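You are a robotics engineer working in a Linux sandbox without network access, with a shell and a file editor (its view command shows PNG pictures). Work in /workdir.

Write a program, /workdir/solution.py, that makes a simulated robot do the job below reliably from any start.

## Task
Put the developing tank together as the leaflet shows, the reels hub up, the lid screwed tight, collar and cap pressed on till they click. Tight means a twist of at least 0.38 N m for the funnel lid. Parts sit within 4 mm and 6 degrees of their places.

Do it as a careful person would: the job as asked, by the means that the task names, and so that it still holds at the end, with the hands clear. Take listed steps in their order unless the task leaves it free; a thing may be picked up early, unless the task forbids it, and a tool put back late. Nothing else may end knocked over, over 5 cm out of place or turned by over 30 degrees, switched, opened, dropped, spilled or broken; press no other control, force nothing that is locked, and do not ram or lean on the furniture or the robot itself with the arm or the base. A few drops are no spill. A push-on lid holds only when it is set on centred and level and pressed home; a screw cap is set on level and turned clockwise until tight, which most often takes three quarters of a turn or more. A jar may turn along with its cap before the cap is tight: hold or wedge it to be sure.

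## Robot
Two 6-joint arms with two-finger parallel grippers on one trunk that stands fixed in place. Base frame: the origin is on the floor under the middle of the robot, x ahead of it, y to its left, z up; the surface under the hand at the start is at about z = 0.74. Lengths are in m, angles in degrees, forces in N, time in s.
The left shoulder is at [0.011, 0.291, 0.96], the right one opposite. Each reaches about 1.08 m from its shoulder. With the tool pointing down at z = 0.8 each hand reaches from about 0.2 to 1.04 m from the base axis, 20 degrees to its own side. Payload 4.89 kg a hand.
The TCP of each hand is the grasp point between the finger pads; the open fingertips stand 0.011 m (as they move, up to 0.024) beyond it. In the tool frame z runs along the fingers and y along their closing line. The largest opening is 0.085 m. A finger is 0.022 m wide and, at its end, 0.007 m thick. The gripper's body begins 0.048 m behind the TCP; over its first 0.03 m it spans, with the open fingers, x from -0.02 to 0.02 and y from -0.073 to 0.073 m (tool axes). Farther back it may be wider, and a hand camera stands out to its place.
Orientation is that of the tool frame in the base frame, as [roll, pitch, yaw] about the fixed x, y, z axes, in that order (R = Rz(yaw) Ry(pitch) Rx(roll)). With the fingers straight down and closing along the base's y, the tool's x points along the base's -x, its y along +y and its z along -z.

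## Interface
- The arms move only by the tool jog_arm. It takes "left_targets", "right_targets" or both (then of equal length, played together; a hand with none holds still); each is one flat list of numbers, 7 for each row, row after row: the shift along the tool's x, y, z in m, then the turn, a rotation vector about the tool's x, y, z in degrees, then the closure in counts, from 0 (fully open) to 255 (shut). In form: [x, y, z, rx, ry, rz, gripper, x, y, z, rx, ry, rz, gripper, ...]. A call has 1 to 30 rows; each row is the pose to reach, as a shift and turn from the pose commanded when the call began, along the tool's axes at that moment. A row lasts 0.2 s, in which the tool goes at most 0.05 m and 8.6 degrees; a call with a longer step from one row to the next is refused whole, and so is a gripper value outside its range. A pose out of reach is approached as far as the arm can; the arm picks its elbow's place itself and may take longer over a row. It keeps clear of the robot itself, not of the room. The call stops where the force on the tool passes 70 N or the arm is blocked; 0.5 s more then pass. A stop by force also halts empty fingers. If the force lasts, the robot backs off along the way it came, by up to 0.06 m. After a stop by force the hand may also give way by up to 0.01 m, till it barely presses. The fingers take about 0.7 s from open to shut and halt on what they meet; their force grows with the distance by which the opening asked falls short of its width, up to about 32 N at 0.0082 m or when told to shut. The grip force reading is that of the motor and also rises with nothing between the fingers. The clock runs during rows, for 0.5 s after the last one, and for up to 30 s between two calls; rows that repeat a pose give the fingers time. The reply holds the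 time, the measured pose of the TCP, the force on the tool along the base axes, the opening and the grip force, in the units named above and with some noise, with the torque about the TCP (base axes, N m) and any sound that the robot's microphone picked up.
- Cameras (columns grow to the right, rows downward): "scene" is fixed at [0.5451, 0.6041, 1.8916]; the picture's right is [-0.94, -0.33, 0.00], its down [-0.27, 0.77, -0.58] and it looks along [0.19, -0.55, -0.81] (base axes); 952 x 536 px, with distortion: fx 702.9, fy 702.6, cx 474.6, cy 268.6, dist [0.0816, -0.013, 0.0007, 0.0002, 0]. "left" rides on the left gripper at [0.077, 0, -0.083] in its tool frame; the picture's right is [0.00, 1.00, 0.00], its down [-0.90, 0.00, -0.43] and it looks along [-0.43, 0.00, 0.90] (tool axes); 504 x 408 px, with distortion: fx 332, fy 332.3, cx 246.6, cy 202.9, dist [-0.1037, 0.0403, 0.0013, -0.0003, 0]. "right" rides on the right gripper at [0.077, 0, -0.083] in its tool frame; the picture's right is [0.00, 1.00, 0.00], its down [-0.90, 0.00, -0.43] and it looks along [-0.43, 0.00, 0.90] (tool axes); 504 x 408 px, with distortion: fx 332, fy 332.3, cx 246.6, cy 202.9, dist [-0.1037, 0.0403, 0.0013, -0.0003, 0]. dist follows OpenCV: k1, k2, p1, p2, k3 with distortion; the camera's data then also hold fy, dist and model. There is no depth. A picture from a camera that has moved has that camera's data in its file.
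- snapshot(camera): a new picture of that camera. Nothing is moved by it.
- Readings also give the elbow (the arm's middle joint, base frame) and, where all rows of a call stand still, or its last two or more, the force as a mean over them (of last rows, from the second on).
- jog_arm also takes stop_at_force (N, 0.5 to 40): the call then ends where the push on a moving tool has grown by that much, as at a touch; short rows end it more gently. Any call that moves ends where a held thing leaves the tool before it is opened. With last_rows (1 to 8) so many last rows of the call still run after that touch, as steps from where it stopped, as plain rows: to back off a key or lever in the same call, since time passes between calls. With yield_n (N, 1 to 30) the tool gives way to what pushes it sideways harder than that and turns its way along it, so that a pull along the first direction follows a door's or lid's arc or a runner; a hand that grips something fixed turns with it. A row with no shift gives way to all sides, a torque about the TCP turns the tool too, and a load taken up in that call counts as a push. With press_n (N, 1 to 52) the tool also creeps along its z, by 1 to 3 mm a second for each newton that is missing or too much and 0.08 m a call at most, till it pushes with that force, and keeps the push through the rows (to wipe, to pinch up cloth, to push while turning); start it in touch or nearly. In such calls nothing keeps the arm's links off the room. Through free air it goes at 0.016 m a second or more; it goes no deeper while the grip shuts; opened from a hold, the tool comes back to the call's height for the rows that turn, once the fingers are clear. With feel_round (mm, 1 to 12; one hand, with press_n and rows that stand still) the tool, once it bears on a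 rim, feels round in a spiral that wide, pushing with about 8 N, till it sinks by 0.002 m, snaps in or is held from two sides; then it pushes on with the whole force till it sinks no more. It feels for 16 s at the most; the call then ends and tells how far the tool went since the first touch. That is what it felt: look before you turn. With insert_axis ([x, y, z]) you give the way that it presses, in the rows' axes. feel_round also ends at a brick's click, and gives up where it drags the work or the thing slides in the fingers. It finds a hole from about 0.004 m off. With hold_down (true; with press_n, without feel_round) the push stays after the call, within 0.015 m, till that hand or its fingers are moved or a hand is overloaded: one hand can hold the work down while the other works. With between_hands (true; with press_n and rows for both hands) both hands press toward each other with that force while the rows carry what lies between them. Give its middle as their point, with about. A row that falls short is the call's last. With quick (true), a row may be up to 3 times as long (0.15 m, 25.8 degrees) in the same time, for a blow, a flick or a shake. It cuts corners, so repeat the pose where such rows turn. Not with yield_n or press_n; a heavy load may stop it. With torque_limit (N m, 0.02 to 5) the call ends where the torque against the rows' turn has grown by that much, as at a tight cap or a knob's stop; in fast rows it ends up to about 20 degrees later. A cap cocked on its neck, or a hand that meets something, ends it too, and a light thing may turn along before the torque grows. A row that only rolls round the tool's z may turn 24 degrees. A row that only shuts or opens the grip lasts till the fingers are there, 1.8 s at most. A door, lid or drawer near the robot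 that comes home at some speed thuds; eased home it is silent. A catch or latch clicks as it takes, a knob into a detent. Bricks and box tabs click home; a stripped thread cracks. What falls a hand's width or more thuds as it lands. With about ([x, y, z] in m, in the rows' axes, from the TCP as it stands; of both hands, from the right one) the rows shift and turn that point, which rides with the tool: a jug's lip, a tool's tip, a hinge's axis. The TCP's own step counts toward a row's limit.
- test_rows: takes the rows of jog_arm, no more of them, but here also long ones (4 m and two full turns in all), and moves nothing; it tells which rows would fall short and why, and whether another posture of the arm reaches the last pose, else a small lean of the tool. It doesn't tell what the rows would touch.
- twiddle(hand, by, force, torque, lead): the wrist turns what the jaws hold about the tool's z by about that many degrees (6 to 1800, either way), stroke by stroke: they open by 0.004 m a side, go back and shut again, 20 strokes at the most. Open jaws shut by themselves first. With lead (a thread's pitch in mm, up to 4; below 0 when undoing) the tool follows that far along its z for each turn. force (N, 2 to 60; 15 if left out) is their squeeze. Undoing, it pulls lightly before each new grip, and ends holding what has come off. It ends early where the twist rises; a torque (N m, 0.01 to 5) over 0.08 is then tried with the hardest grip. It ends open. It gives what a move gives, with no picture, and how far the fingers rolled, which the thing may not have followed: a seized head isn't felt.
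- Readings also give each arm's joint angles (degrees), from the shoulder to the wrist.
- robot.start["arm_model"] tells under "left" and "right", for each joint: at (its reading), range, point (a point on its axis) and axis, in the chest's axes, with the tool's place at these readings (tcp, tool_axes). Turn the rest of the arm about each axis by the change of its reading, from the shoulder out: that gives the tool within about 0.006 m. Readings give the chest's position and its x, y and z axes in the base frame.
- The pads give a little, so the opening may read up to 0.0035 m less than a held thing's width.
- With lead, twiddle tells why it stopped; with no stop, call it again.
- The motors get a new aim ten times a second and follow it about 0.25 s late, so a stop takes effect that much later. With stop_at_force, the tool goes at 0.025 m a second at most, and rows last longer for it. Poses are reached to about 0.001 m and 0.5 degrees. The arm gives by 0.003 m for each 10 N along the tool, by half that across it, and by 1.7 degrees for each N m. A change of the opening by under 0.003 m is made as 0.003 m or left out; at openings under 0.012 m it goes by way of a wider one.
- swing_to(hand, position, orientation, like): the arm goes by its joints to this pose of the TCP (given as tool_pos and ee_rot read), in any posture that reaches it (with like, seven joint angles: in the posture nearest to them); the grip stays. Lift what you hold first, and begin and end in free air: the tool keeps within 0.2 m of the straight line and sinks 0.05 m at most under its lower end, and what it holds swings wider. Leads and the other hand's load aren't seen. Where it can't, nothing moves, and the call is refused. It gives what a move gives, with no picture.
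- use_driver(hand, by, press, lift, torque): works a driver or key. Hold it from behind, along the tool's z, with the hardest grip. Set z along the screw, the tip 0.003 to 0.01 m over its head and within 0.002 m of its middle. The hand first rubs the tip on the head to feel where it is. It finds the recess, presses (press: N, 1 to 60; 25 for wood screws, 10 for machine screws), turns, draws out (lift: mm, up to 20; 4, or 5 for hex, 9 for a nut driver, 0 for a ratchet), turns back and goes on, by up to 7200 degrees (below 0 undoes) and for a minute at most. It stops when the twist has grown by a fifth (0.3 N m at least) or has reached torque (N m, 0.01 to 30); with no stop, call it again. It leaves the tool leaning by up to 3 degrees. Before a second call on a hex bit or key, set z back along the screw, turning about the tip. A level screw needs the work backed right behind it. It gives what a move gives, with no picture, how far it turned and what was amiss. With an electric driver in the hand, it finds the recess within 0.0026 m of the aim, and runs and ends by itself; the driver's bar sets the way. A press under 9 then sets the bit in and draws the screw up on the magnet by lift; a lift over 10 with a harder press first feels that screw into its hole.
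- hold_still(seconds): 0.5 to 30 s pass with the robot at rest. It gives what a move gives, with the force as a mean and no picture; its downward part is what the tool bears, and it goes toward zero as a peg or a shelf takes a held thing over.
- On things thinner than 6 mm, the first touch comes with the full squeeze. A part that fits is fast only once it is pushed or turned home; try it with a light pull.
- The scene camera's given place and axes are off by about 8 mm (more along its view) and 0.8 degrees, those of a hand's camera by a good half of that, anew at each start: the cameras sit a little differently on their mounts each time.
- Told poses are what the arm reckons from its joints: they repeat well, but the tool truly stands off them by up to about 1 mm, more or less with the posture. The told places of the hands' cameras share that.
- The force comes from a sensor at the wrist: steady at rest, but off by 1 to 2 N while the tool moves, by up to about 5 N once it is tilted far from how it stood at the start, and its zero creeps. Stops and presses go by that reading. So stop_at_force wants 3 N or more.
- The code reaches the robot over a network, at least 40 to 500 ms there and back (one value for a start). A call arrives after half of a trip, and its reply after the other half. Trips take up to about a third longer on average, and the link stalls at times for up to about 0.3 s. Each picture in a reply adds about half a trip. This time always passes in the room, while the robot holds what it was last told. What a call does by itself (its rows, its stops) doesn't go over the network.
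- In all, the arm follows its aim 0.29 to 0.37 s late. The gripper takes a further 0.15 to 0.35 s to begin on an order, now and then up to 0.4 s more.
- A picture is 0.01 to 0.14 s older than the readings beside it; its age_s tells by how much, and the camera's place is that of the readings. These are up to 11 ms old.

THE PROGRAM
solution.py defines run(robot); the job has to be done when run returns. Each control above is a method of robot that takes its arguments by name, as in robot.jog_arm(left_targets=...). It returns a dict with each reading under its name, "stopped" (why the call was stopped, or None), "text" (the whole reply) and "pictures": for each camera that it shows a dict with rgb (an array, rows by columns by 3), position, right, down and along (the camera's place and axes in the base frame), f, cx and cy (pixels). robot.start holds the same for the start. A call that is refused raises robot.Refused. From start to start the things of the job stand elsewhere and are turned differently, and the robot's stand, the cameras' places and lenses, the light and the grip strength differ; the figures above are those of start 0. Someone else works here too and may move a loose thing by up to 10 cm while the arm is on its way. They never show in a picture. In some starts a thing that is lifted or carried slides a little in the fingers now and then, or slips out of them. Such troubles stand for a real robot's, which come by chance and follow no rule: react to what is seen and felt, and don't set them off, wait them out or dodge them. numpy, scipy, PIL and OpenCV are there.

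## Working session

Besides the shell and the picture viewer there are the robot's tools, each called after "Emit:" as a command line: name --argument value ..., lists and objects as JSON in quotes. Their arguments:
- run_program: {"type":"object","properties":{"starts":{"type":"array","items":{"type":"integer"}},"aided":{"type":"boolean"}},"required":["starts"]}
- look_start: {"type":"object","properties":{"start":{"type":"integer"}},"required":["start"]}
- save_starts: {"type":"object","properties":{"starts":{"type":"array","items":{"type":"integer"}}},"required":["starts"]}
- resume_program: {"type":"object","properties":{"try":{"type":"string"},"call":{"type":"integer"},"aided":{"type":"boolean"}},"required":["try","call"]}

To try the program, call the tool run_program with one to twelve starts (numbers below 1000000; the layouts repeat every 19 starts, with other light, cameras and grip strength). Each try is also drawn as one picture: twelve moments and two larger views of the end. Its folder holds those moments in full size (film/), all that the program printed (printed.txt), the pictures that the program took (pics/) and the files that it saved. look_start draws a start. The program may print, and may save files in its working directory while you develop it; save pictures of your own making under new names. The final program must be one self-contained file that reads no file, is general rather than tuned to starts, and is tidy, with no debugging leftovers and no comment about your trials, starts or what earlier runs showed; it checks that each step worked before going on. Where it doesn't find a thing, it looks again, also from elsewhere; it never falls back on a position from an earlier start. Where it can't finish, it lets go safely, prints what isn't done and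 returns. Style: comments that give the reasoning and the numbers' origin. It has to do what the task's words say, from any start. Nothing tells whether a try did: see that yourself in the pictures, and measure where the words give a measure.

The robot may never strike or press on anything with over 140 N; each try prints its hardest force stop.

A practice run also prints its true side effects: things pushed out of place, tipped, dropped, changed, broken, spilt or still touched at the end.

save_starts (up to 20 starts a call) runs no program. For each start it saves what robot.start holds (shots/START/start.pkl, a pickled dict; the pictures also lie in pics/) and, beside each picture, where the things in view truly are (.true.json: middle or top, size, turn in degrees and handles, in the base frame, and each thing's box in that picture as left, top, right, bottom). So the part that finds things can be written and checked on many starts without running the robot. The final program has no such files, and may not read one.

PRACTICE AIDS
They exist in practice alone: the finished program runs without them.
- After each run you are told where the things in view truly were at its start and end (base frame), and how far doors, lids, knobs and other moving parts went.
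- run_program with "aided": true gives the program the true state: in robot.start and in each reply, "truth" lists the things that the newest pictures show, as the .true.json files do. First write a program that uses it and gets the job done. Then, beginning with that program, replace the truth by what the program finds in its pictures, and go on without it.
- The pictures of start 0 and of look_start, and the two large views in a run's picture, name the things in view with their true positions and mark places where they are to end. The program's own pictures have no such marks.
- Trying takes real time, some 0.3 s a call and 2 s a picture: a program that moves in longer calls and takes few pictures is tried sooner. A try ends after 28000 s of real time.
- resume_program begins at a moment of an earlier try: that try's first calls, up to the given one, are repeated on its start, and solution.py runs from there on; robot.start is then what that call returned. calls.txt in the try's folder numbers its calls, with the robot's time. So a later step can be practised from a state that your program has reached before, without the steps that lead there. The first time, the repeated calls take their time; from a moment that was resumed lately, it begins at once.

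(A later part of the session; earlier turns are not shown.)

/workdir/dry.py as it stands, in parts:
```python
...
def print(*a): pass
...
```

Emit:
run_program --starts '[90,91,92,93,94,95,96,97,98,99,100,101]'

```text
start 90: the program ran to its end; ended at 387 s after 186 calls; force stops 0; side effects: none; picture: runs/037_start90/film.png
truly, at the start (base frame, m): developing tank middle [0.882, -0.048, 0.813], turned -179.0 degrees; centre column middle [0.837, 0.066, 0.807], turned -76.0 degrees; film reel middle [0.918, 0.327, 0.767], turned 115.0 degrees; film reel middle [0.733, -0.041, 0.767], turned 93.0 degrees; stirring rod middle [0.893, -0.353, 0.773], turned -39.0 degrees; reel collar middle [0.948, 0.188, 0.746], turned -141.0 degrees; funnel lid middle [0.914, -0.239, 0.762], turned 97.0 degrees; tank cap middle [0.685, -0.156, 0.748], turned -20.0 degrees; rod holder middle [0.77, -0.39, 0.755], turned -90.0 degrees
truly, at the end (base frame, m): developing tank middle [0.742, 0.167, 0.813], turned -160.0 degrees; funnel lid middle [0.742, 0.167, 0.894], turned -143.0 degrees; tank cap middle [0.742, 0.167, 0.912], turned -34.0 degrees; rod holder middle [0.77, -0.39, 0.755], turned -90.0 degrees
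The tank is put together.

start 91: the program ran to its end; ended at 370 s after 163 calls; force stops 0; side effects: none; picture: runs/037_start91/film.png
truly, at the start (base frame, m): developing tank middle [0.76, 0.169, 0.813], turned -148.0 degrees; centre column middle [0.696, 0.447, 0.807], turned 49.0 degrees; film reel middle [1.088, 0.304, 0.767], turned -55.0 degrees; film reel middle [0.936, 0.178, 0.767], turned -119.0 degrees; stirring rod middle [0.847, -0.241, 0.773], turned -12.0 degrees; reel collar middle [0.956, 0.337, 0.746], turned -105.0 degrees; funnel lid middle [0.794, -0.043, 0.762], turned -116.0 degrees; tank cap middle [0.666, -0.099, 0.748], turned 104.0 degrees; rod holder middle [0.77, -0.24, 0.755], turned -90.0 degrees
truly, at the end (base frame, m): developing tank middle [0.763, 0.169, 0.813], turned -146.0 degrees; funnel lid middle [0.763, 0.169, 0.894], turned 4.0 degrees; tank cap middle [0.763, 0.169, 0.912], turned 75.0 degrees
The tank is put together.

start 92: the program ran to its end; ended at 372 s after 187 calls; force stops 0; side effects: none; picture: runs/037_start92/film.png
truly, at the start (base frame, m): developing tank middle [0.87, -0.011, 0.813], turned 11.0 degrees; centre column middle [0.669, 0.103, 0.807], turned 113.0 degrees; film reel middle [0.962, 0.3, 0.767], turned 108.0 degrees; film reel middle [0.701, 0.305, 0.767], turned -6.0 degrees; stirring rod middle [0.733, -0.101, 0.773], turned 164.0 degrees; reel collar middle [0.694, 0.014, 0.746], turned -7.0 degrees; funnel lid middle [0.908, -0.191, 0.762], turned -91.0 degrees; tank cap middle [0.762, 0.195, 0.748], turned -51.0 degrees; rod holder middle [0.77, -0.29, 0.755], turned -90.0 degrees
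truly, at the end (base frame, m): developing tank middle [0.815, 0.059, 0.813], turned 14.0 degrees; funnel lid middle [0.815, 0.059, 0.894], turned 35.0 degrees; tank cap middle [0.815, 0.059, 0.912], turned -27.0 degrees
Trying again: the reel slipped out of the fingers
Trying again: the lid slipped out of the fingers
The tank is put together.

start 93: the program ran to its end; ended at 434 s after 223 calls; force stops 0; side effects: none; picture: runs/037_start93/film.png
truly, at the start (base frame, m): developing tank middle [0.92, 0.239, 0.813], turned 153.0 degrees; centre column middle [0.735, 0.026, 0.807], turned 168.0 degrees; film reel middle [0.717, 0.171, 0.767], turned -56.0 degrees; film reel middle [1.033, 0.058, 0.767], turned -91.0 degrees; stirring rod middle [0.69, -0.164, 0.773], turned -32.0 degrees; reel collar middle [1.009, 0.359, 0.746], turned 15.0 degrees; funnel lid middle [0.881, 0.072, 0.762], turned -6.0 degrees; tank cap middle [0.903, -0.04, 0.748], turned -92.0 degrees
truly, at the end (base frame, m): developing tank middle [0.865, 0.239, 0.813], turned 158.0 degrees; funnel lid middle [0.865, 0.239, 0.894], turned 104.0 degrees; tank cap middle [0.865, 0.239, 0.912], turned -120.0 degrees
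Trying again: the reel slipped out of the fingers
The tank is put together.

start 94: the program ran to its end; ended at 391 s after 202 calls; force stops 0; side effects: none; picture: runs/037_start94/film.png
truly, at the start (base frame, m): developing tank middle [0.861, 0.069, 0.813], turned -60.0 degrees; centre column middle [1.025, 0.068, 0.807], turned -19.0 degrees; film reel middle [0.903, 0.319, 0.767], turned 143.0 degrees; film reel middle [0.723, 0.249, 0.767], turned 35.0 degrees; stirring rod middle [0.908, -0.284, 0.773], turned 48.0 degrees; reel collar middle [0.724, -0.102, 0.746], turned 48.0 degrees; funnel lid middle [0.881, -0.159, 0.762], turned 34.0 degrees; tank cap middle [1.056, -0.07, 0.748], turned -118.0 degrees; rod holder middle [0.82, -0.29, 0.755], turned -90.0 degrees
truly, at the end (base frame, m): developing tank middle [0.815, 0.037, 0.813], turned -54.0 degrees; funnel lid middle [0.815, 0.037, 0.894], turned 157.0 degrees; tank cap middle [0.815, 0.037, 0.912], turned -20.0 degrees
Trying again: the tank wasn't seen where it had been
Trying again: the reel slipped out of the fingers
The tank is put together.

start 95: the program ran to its end; ended at 401 s after 181 calls; force stops 0; side effects: none; picture: runs/037_start95/film.png
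truly, at the start (base frame, m): developing tank middle [0.738, -0.211, 0.813], turned 2.0 degrees; centre column middle [0.999, -0.111, 0.807], turned -41.0 degrees; film reel middle [0.832, -0.002, 0.767], turned -129.0 degrees; film reel middle [0.791, 0.171, 0.767], turned 11.0 degrees; stirring rod middle [0.885, -0.162, 0.773], turned 125.0 degrees; reel collar middle [0.715, 0.027, 0.746], turned 151.0 degrees; funnel lid middle [0.973, -0.274, 0.762], turned 17.0 degrees; tank cap middle [0.695, -0.064, 0.748], turned -34.0 degrees; rod holder middle [0.77, -0.39, 0.755], turned -90.0 degrees
truly, at the end (base frame, m): developing tank middle [0.74, -0.209, 0.813], turned 1.0 degrees; film reel middle [0.74, -0.209, 0.829], turned -6.0 degrees; reel collar middle [0.74, -0.209, 0.863], turned 138.0 degrees; funnel lid middle [0.74, -0.209, 0.894], turned 43.0 degrees; tank cap middle [0.74, -0.209, 0.912], turned -4.0 degrees; rod holder middle [0.77, -0.39, 0.755], turned -90.0 degrees
The tank is put together.

start 96: the program ran to its end; ended at 388 s after 198 calls; force stops 0; side effects: none; picture: runs/037_start96/film.png
truly, at the start (base frame, m): developing tank middle [0.838, -0.061, 0.813], turned -96.0 degrees; centre column middle [0.955, -0.181, 0.807], turned -33.0 degrees; film reel middle [0.84, 0.274, 0.767], turned 119.0 degrees; film reel middle [0.772, 0.123, 0.767], turned 178.0 degrees; stirring rod middle [0.806, -0.199, 0.773], turned 69.0 degrees; reel collar middle [0.899, 0.066, 0.746], turned -171.0 degrees; funnel lid middle [0.875, -0.359, 0.762], turned -4.0 degrees; tank cap middle [0.663, -0.101, 0.748], turned 129.0 degrees; rod holder middle [0.77, -0.39, 0.755], turned -90.0 degrees
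truly, at the end (base frame, m): developing tank middle [0.827, -0.056, 0.813], turned -94.0 degrees; reel collar middle [0.827, -0.056, 0.863], turned -83.0 degrees; funnel lid middle [0.827, -0.056, 0.894], turned -38.0 degrees; tank cap middle [0.827, -0.056, 0.912], turned 95.0 degrees; rod holder middle [0.77, -0.39, 0.755], turned -90.0 degrees
The tank is put together.

start 97: the program ran to its end; ended at 437 s after 194 calls; force stops 0; side effects: none; picture: runs/037_start97/film.png
truly, at the start (base frame, m): developing tank middle [0.893, 0.176, 0.813], turned 6.0 degrees; centre column middle [0.884, 0.334, 0.807], turned -52.0 degrees; film reel middle [0.7, 0.443, 0.767], turned 41.0 degrees; film reel middle [0.726, 0.231, 0.767], turned 110.0 degrees; stirring rod middle [0.899, -0.151, 0.773], turned -4.0 degrees; reel collar middle [1.011, 0.41, 0.746], turned 102.0 degrees; funnel lid middle [0.791, 0.03, 0.762], turned 78.0 degrees; tank cap middle [0.685, -0.217, 0.748], turned -178.0 degrees; rod holder middle [0.77, -0.19, 0.755], turned -90.0 degrees
truly, at the end (base frame, m): developing tank middle [0.876, 0.181, 0.813], turned 9.0 degrees; funnel lid middle [0.876, 0.181, 0.894], turned -160.0 degrees; tank cap middle [0.876, 0.181, 0.912], turned 132.0 degrees
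Trying again: the reel slipped out of the fingers
Trying again: the reel slipped out of the fingers
The tank is put together.

start 98: the program ran to its end; ended at 323 s after 166 calls; force stops 0; side effects: none; picture: runs/037_start98/film.png
truly, at the start (base frame, m): developing tank middle [0.796, -0.108, 0.813], turned 82.0 degrees; centre column middle [0.943, -0.043, 0.807], turned 136.0 degrees; film reel middle [0.904, 0.332, 0.767], turned 106.0 degrees; film reel middle [0.878, 0.108, 0.767], turned 171.0 degrees; stirring rod middle [0.666, -0.312, 0.773], turned -98.0 degrees; reel collar middle [0.749, -0.282, 0.746], turned 41.0 degrees; funnel lid middle [0.912, -0.358, 0.762], turned -26.0 degrees; tank cap middle [0.672, -0.046, 0.748], turned 175.0 degrees; rod holder middle [0.77, -0.39, 0.755], turned -90.0 degrees
truly, at the end (base frame, m): developing tank middle [0.769, -0.019, 0.813], turned 86.0 degrees; funnel lid middle [0.769, -0.019, 0.894], turned 94.0 degrees; tank cap middle [0.769, -0.019, 0.912], turned 118.0 degrees; rod holder middle [0.77, -0.39, 0.755], turned -90.0 degrees
Trying again: the tank wasn't seen where it had been
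The tank is put together.

start 99: the program ran to its end; ended at 431 s after 213 calls; force stops 0; side effects: none; picture: runs/037_start99/film.png
truly, at the start (base frame, m): developing tank middle [0.81, -0.008, 0.813], turned -13.0 degrees; centre column middle [0.741, 0.339, 0.807], turned -42.0 degrees; film reel middle [0.797, 0.214, 0.767], turned 92.0 degrees; film reel middle [0.974, 0.151, 0.767], turned 20.0 degrees; stirring rod middle [0.708, -0.171, 0.773], turned 61.0 degrees; reel collar middle [0.943, -0.029, 0.746], turned 120.0 degrees; funnel lid middle [0.895, -0.222, 0.762], turned 17.0 degrees; tank cap middle [0.91, -0.434, 0.748], turned 95.0 degrees; rod holder middle [0.82, -0.34, 0.755], turned -90.0 degrees
truly, at the end (base frame, m): developing tank middle [0.804, -0.011, 0.813], turned -10.0 degrees; centre column middle [0.805, -0.011, 0.811], turned 20.0 degrees; film reel middle [0.805, -0.011, 0.775], turned 99.0 degrees; film reel middle [0.805, -0.011, 0.829], turned 26.0 degrees; stirring rod middle [0.804, -0.01, 0.878], turned 48.0 degrees; reel collar middle [0.805, -0.011, 0.863], turned 118.0 degrees; funnel lid middle [0.804, -0.011, 0.894], turned 137.0 degrees; tank cap middle [0.804, -0.011, 0.912], turned 113.0 degrees
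Trying again: the reel slipped out of the fingers
Trying again: the collar slipped out of the fingers
The tank is put together.

start 100: the program ran to its end; ended at 351 s after 162 calls; force stops 0; side effects: none; picture: runs/037_start100/film.png
truly, at the start (base frame, m): developing tank middle [0.765, 0.021, 0.813], turned -169.0 degrees; centre column middle [0.971, -0.128, 0.807], turned -175.0 degrees; film reel middle [0.906, 0.342, 0.767], turned 57.0 degrees; film reel middle [0.687, 0.275, 0.767], turned 11.0 degrees; stirring rod middle [0.945, -0.402, 0.773], turned 32.0 degrees; reel collar middle [0.984, 0.02, 0.746], turned 136.0 degrees; funnel lid middle [0.803, -0.163, 0.762], turned -60.0 degrees; tank cap middle [0.675, -0.187, 0.748], turned 165.0 degrees; rod holder middle [0.77, -0.39, 0.755], turned -90.0 degrees
truly, at the end (base frame, m): developing tank middle [0.769, 0.022, 0.813], turned -166.0 degrees; centre column middle [0.771, 0.022, 0.811], turned -168.0 degrees; film reel middle [0.771, 0.023, 0.829], turned 80.0 degrees; film reel middle [0.77, 0.022, 0.775], turned 32.0 degrees; reel collar middle [0.771, 0.022, 0.863], turned 99.0 degrees; funnel lid middle [0.769, 0.022, 0.894], turned 61.0 degrees; tank cap middle [0.769, 0.022, 0.912], turned 137.0 degrees; rod holder middle [0.77, -0.39, 0.755], turned -90.0 degrees
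The tank is put together.

start 101: the program ran to its end; ended at 348 s after 173 calls; force stops 0; side effects: none; picture: runs/037_start101/film.png
truly, at the start (base frame, m): developing tank middle [0.733, -0.117, 0.813], turned 173.0 degrees; centre column middle [0.891, 0.158, 0.807], turned 56.0 degrees; film reel middle [0.952, -0.059, 0.767], turned -112.0 degrees; film reel middle [0.867, 0.316, 0.767], turned 64.0 degrees; stirring rod middle [0.661, -0.337, 0.773], turned 3.0 degrees; reel collar middle [0.738, 0.135, 0.746], turned 46.0 degrees; funnel lid middle [0.888, -0.265, 0.762], turned 9.0 degrees; tank cap middle [0.694, -0.236, 0.748], turned 83.0 degrees; rod holder middle [0.77, -0.34, 0.755], turned -90.0 degrees
truly, at the end (base frame, m): developing tank middle [0.738, -0.116, 0.813], turned 175.0 degrees; centre column middle [0.739, -0.116, 0.811], turned 50.0 degrees; film reel middle [0.739, -0.116, 0.829], turned -115.0 degrees; film reel middle [0.739, -0.116, 0.775], turned 66.0 degrees; stirring rod middle [0.738, -0.117, 0.878], turned 14.0 degrees; reel collar middle [0.739, -0.116, 0.863], turned 41.0 degrees; funnel lid middle [0.738, -0.116, 0.894], turned -14.0 degrees; tank cap middle [0.738, -0.116, 0.912], turned 62.0 degrees
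The tank is put together.
```

```bash
cd /workdir && ls runs/037_start92 runs/037_start92/pics | head -90; cat vis.py | head -40; cat t31.py | head -40
```

```text
runs/037_start92:
calls.txt
film
film.png
pics
printed.txt
solution.py

runs/037_start92/pics:
000_left.json
000_left.png
000_right.json
000_right.png
000_scene.json
000_scene.png
004_left.json
004_left.png
007_left.json
007_left.png
009_left.json
009_left.png
012_left.json
012_left.png
014_left.json
014_left.png
018_right.json
018_right.png
021_right.json
021_right.png
023_right.json
023_right.png
026_right.json
026_right.png
028_right.json
028_right.png
032_left.json
032_left.png
037_left.json
037_left.png
040_left.json
040_left.png
048_left.json
048_left.png
052_left.json
052_left.png
056_left.json
056_left.png
062_left.json
062_left.png
064_left.json
064_left.png
068_left.json
068_left.png
071_left.json
071_left.png
078_left.json
078_left.png
080_left.json
080_left.png
084_left.json
084_left.png
087_left.json
087_left.png
093_left.json
093_left.png
095_left.json
095_left.png
098_left.json
098_left.png
102_left.json
102_left.png
108_left.json
108_left.png
110_left.json
110_left.png
114_left.json
114_left.png
117_left.json
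117_left.png
130_left.json
130_left.png
133_right.json
133_right.png
137_right.json
137_right.png
143_right.json
143_right.png
146_right.json
146_right.png
149_right.json
import pickle, json, numpy as np, cv2
exec(open('/workdir/dev/p1_arm.py').read()); exec(open('/workdir/dev/p2_see.py').read().replace('grey = rgb.mean(2)\n        red,','self.rgb, grey = rgb, rgb.mean(2)\n        red,'))
exec(open('/workdir/dev/p2b_find.py').read())
np.set_printoptions(precision=4,suppress=True,linewidth=200)
def truthparts(s):
    t={}
    for c in ('scene','left','right'):
        for x in json.load(open(f'/workdir/shots/{s%19}/pics/000_{c}.true.json'))['things']: t[(x['name'],tuple(x['centre']))]=x
    return [Part(x['name'].split()[-1],[*x['centre'][:2],TABLE]) for x in t.values() if x['name'].split()[-1] in SHAPES and 'leaflet' not in x['name']]
def draw(view,parts,sights=(),scale=2,gamma=.7):
    im=(np.clip(view.rgb*.8,0,1)**gamma*255).astype(np.uint8); im=np.where(view.free[...,None]>0,im,im//2+np.array([0,0,90],np.uint8))
    im=cv2.resize(im,None,fx=scale,fy=scale,interpolation=cv2.INTER_CUBIC)
    for p in parts:
        e=Edges(p,view,[o for o in parts if o is not p])
        for u in e.uv: cv2.circle(im,tuple(np.clip(np.round((u+.5)*scale-.5),-9999,9999).astype(int)),1,(0,255,0),-1)
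    for s in sights:
        if s.view is view:
            for u in s.uv: cv2.circle(im,tuple(np.round((u+.5)*scale-.5).astype(int)),1,(255,0,255),-1)
    return im
def save(ims,cols=2,f='/workdir/v/a.png'):
    h=max(i.shape[0] for i in ims); w=max(i.shape[1] for i in ims)
    W=np.zeros((h*((len(ims)+cols-1)//cols),w*cols,3),np.uint8)
    for k,i in enumerate(ims): W[k//cols*h:k//cols*h+i.shape[0],k%cols*w:k%cols*w+i.shape[1]]=i
    cv2.imwrite(f,W[...,::-1])
class FakeRobot: pass
def loadviews(f):
    st=int(f.split('start')[1].split('/')[0]); rb=FakeRobot(); rb.start=pickle.load(open(f'/workdir/shots/{st%19}/start.pkl','rb'))
    arms={k:Arm(rb,k) for k in ('left','right')}
    vs=[]
    for v in pickle.load(open(f,'rb')):
        a=arms[v['side']]; a.p,a.R,a.opening=v['p'],v['R'],v['opening']
        w=View(v['pic'],a); w.side=v['side']; w.truth=v.get('truth'); w.pic=v['pic']; vs.append(w)
    return vs,{k:a.mount for k,a in arms.items()}
def lv(f,idx=None):
    """views of a debug run (new format)"""
    class A: pass
    out=[]
    for i,v in enumerate(pickle.load(open(f if f.endswith('pkl') else f'/workdir/runs/{f}/views.pkl','rb'))):
        if idx is not None and i not in idx: out.append(None); continue
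        a=A(); a.mount,a.opening,a.p,a.R,a.camera_at,a.camera_axes=v['mount'],v['opening'],v['p'],v['R'],v['at'],v['axes']
import glob,re,collections
C=collections.defaultdict(list)
for f in sorted(glob.glob('runs/0[1-9]*_start*/log.txt')):
    L=[l for l in open(f) if not l.startswith('    view')]
    for i,l in enumerate(L):
        if l.startswith('SAB') and 'hand' in l:
            k=l.split()[1]; h=eval(re.search(r'hand (\[.*?\])',l).group(1))[2]; res=eval(l.split('->')[1])
            if not res: continue
            r=max(res,key=lambda r:(r[2]>5,r[1][0])); tilt,foot=r[2],r[1][0]
        elif l.startswith('SETBACK') and 'slipped' in l and not L[i-2].startswith('SAB') and not L[i-1].startswith('SAB'):
            k=l.split()[2]; h=float(L[i-1].split()[4]); mv=next((x for x in L[i+1:i+12] if 'MOVED '+k in x),None)
            tilt=int(mv.split('tilt ')[1].split()[0]) if mv else 0; foot=eval(re.search(r'(\[.*?\])',mv).group(1))[2] if mv else .74
            foot=.02 if foot<.5 else .74
        else: continue
        h-= .74+dict(column=.13,reel=.066,collar=.024,lid=.04,rod=.074,cap=.023,tank=.144)[k]
        st='floor' if foot<.5 else 'up' if tilt<6 else 'inv' if tilt>150 else 'side' if 80<tilt<100 else 'askew%d@%.3f'%(tilt,foot)
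        C[k,'low' if h<.06 else 'mid' if h<.13 else 'high'].append(st)
for k in sorted(C): print(k,dict(collections.Counter(C[k])))
```

View /workdir/runs/037_start92/film.png

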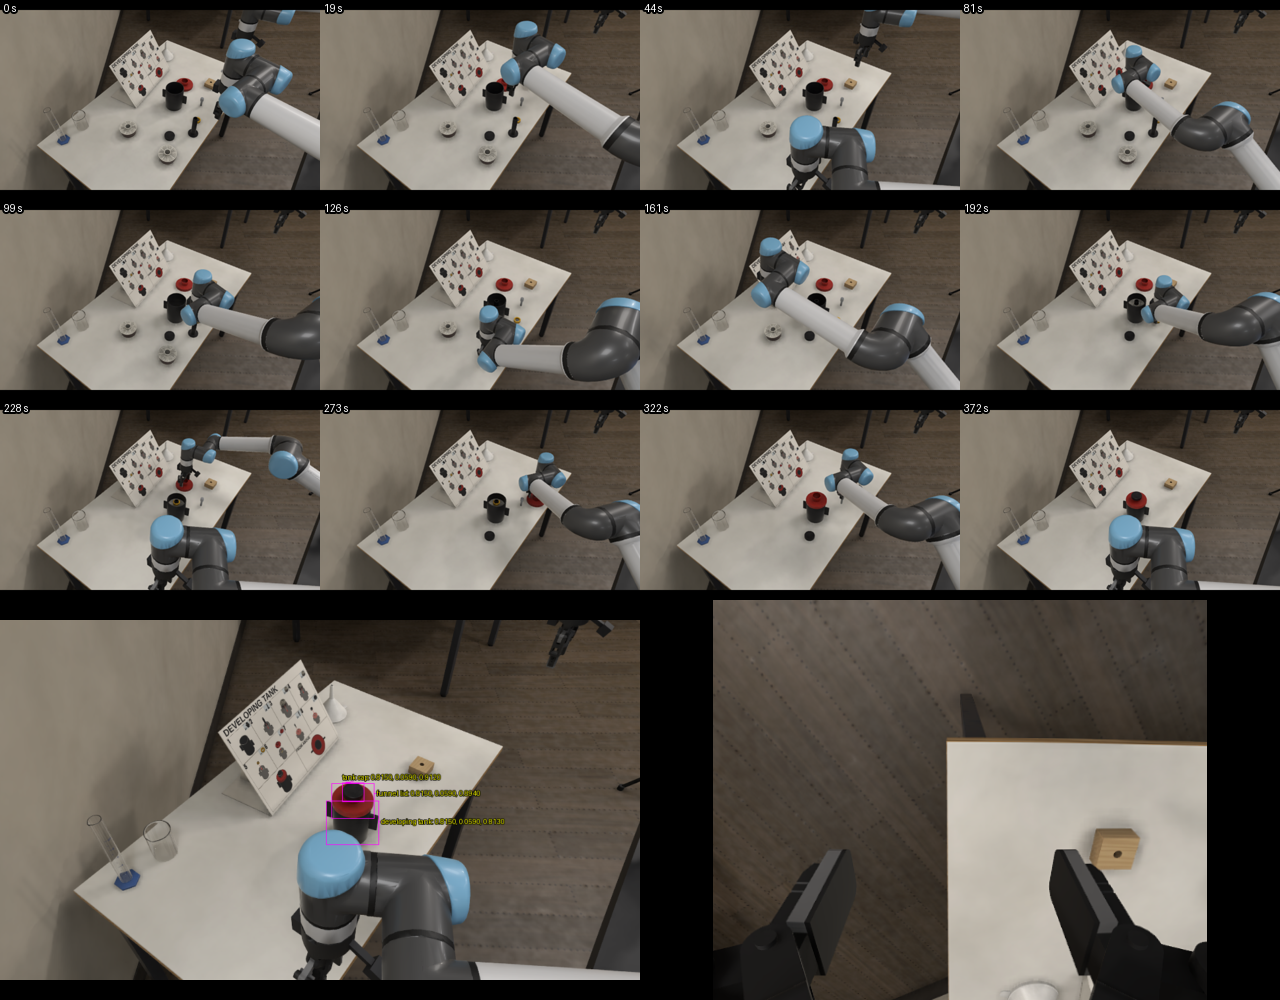

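```bash
cd /workdir && cat runs/037_start92/pics/048_left.json | head -c 900; echo; cat > t38.py <<'EOF'
import json,glob,numpy as np,cv2,sys
T={90:(.742,.167),91:(.763,.169),92:(.815,.059),93:(.865,.239),94:(.815,.037),95:(.74,-.209),96:(.827,-.056),97:(.876,.181),98:(.769,-.019),99:(.804,-.011),100:(.769,.022),101:(.738,-.116)}
rows=[]
for s,xy in T.items():
    ims=[]
    for f in sorted(glob.glob(f'runs/037_start{s}/pics/*_[lr]*.json')):
        j=json.load(open(f)); P=np.array(j['position']); r,d,a=(np.array(j[k]) for k in ('right','down','along'))
        x=-0.90*d-0.43*a; z=-0.43*d+0.90*a; tcp=P-0.077*x+0.083*z
        if np.linalg.norm(tcp[:2]-xy)<.02 and .93<tcp[2]<1.0 and z[2]<-.98:
            c=np.array([*xy,.87])-P; u=j['cx']+j['f']*(c@r)/(c@a); v=j['cy']+j['f']*(c@d)/(c@a)
            im=cv2.imread(f[:-4]+'png'); w=120
            im=cv2.getRectSubPix(im,(2*w,2*w),(float(u),float(v)))
            im=(255*(cv2.resize(im,(180,180),interpolation=cv2.INTER_AREA)/255.)**.6).astype(np.uint8)
            cv2.putText(im,f'{s} {f.split("/")[-1][:3]}',(2,12),0,.45,(0,255,255),1); ims.append(im)
    print(s,len(ims)); rows.append(ims[-8:])
for k in (0,1):
    W=np.zeros((180*6,180*8,3),np.uint8)
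    for i,ims in enumerate(rows[6*k:6*k+6]):
        for j,im in enumerate(ims): W[180*i:180*i+180,180*j:180*j+180]=im
    cv2.imwrite(f'v/insp{k}.png',W)
EOF
python3 t38.py
```

```text
{"position": [0.5921, 0.1033, 1.0147], "right": [0.0023, 1.0, 0.0053], "down": [0.9041, -0.0043, 0.4274], "along": [0.4274, 0.0038, -0.9041], "f": 332.0, "cx": 246.6, "cy": 202.9, "fy": 332.3, "dist": [-0.1037, 0.0403, 0.0013, -0.0003, 0], "model": "radial", "age_s": 0.028}
90 7
91 7
92 7
93 5
94 7
95 7
96 7
97 10
98 7
99 7
100 7
101 7
```

View /workdir/v/insp0.png

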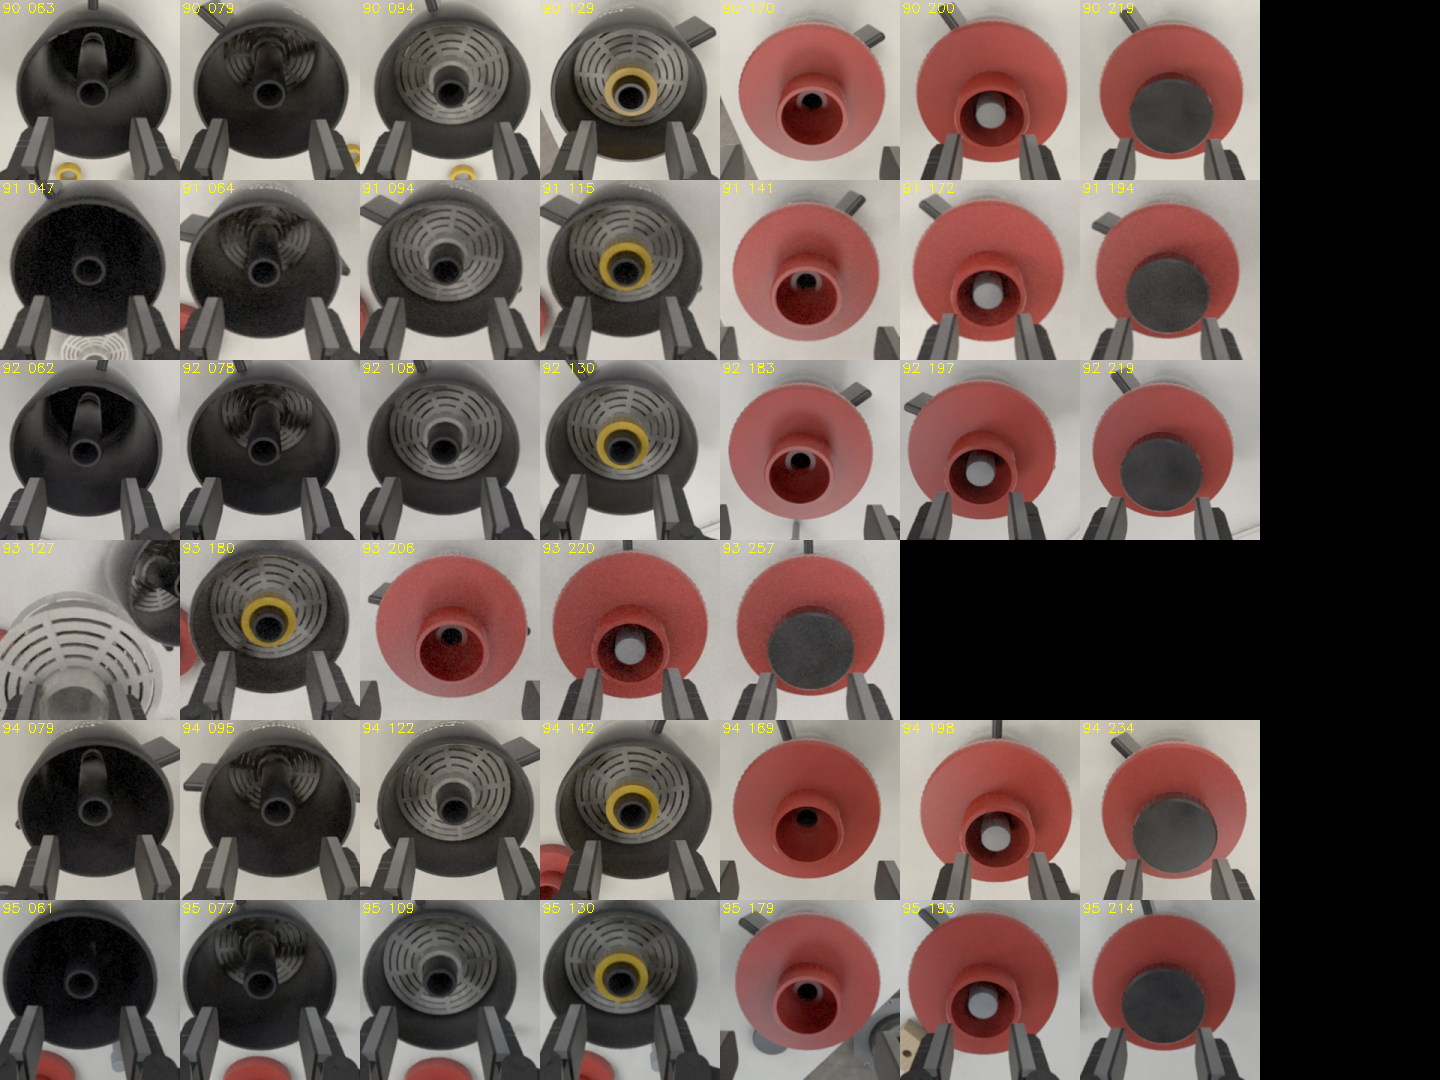

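View /workdir/v/insp1.png

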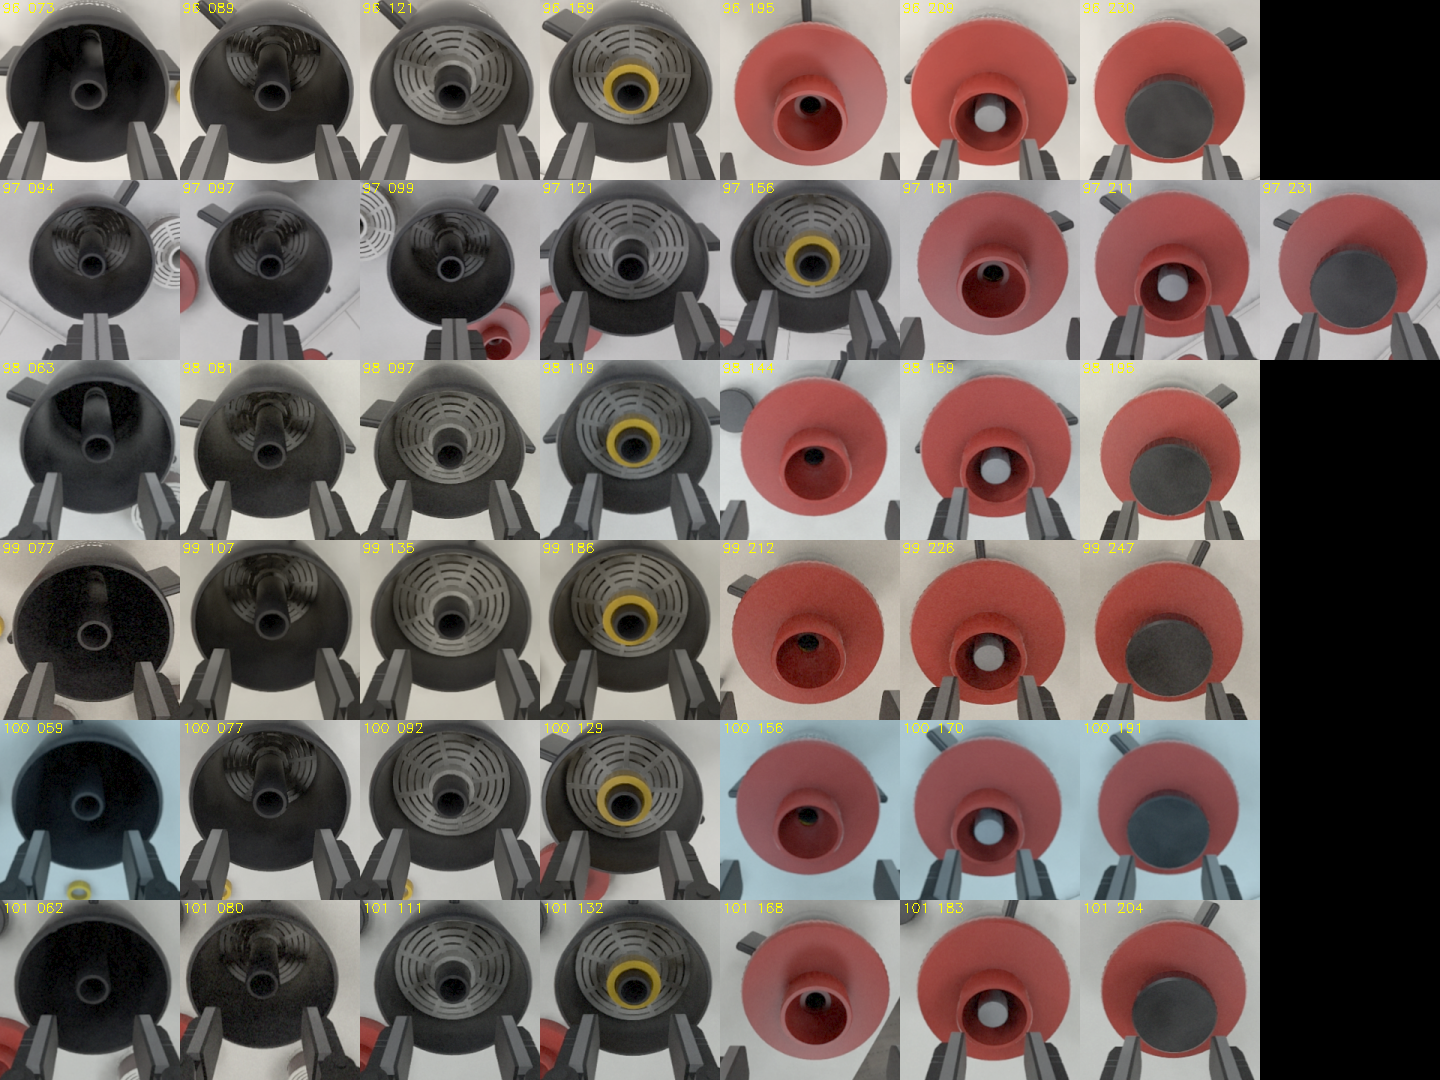

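```bash
cd /workdir && for d in runs/034_start* runs/037_start*; do cmp -s $d/solution.py solution.py || echo "DIFFERENT $d"; done; grep -c slipped runs/034_start*/printed.txt runs/037_start*/printed.txt | grep -v ':0'; cat runs/034_start*/printed.txt runs/037_start*/printed.txt | sort | uniq -c; cmp solution.py final_v1.py && echo "solution.py is the tested final"
```

```text
runs/034_start78/printed.txt:3
runs/034_start82/printed.txt:1
runs/034_start83/printed.txt:2
runs/034_start84/printed.txt:5
runs/034_start88/printed.txt:1
runs/037_start92/printed.txt:2
runs/037_start93/printed.txt:1
runs/037_start94/printed.txt:1
runs/037_start97/printed.txt:2
runs/037_start99/printed.txt:2
     24 The tank is put together.
      1 Trying again: the cap slipped out of the fingers
      2 Trying again: the collar slipped out of the fingers
      4 Trying again: the lid slipped out of the fingers
     13 Trying again: the reel slipped out of the fingers
      1 Trying again: the reel wasn't gripped well
      1 Trying again: the reel wasn't seen where it had been
      3 Trying again: the tank wasn't seen where it had been
solution.py is the tested final
```

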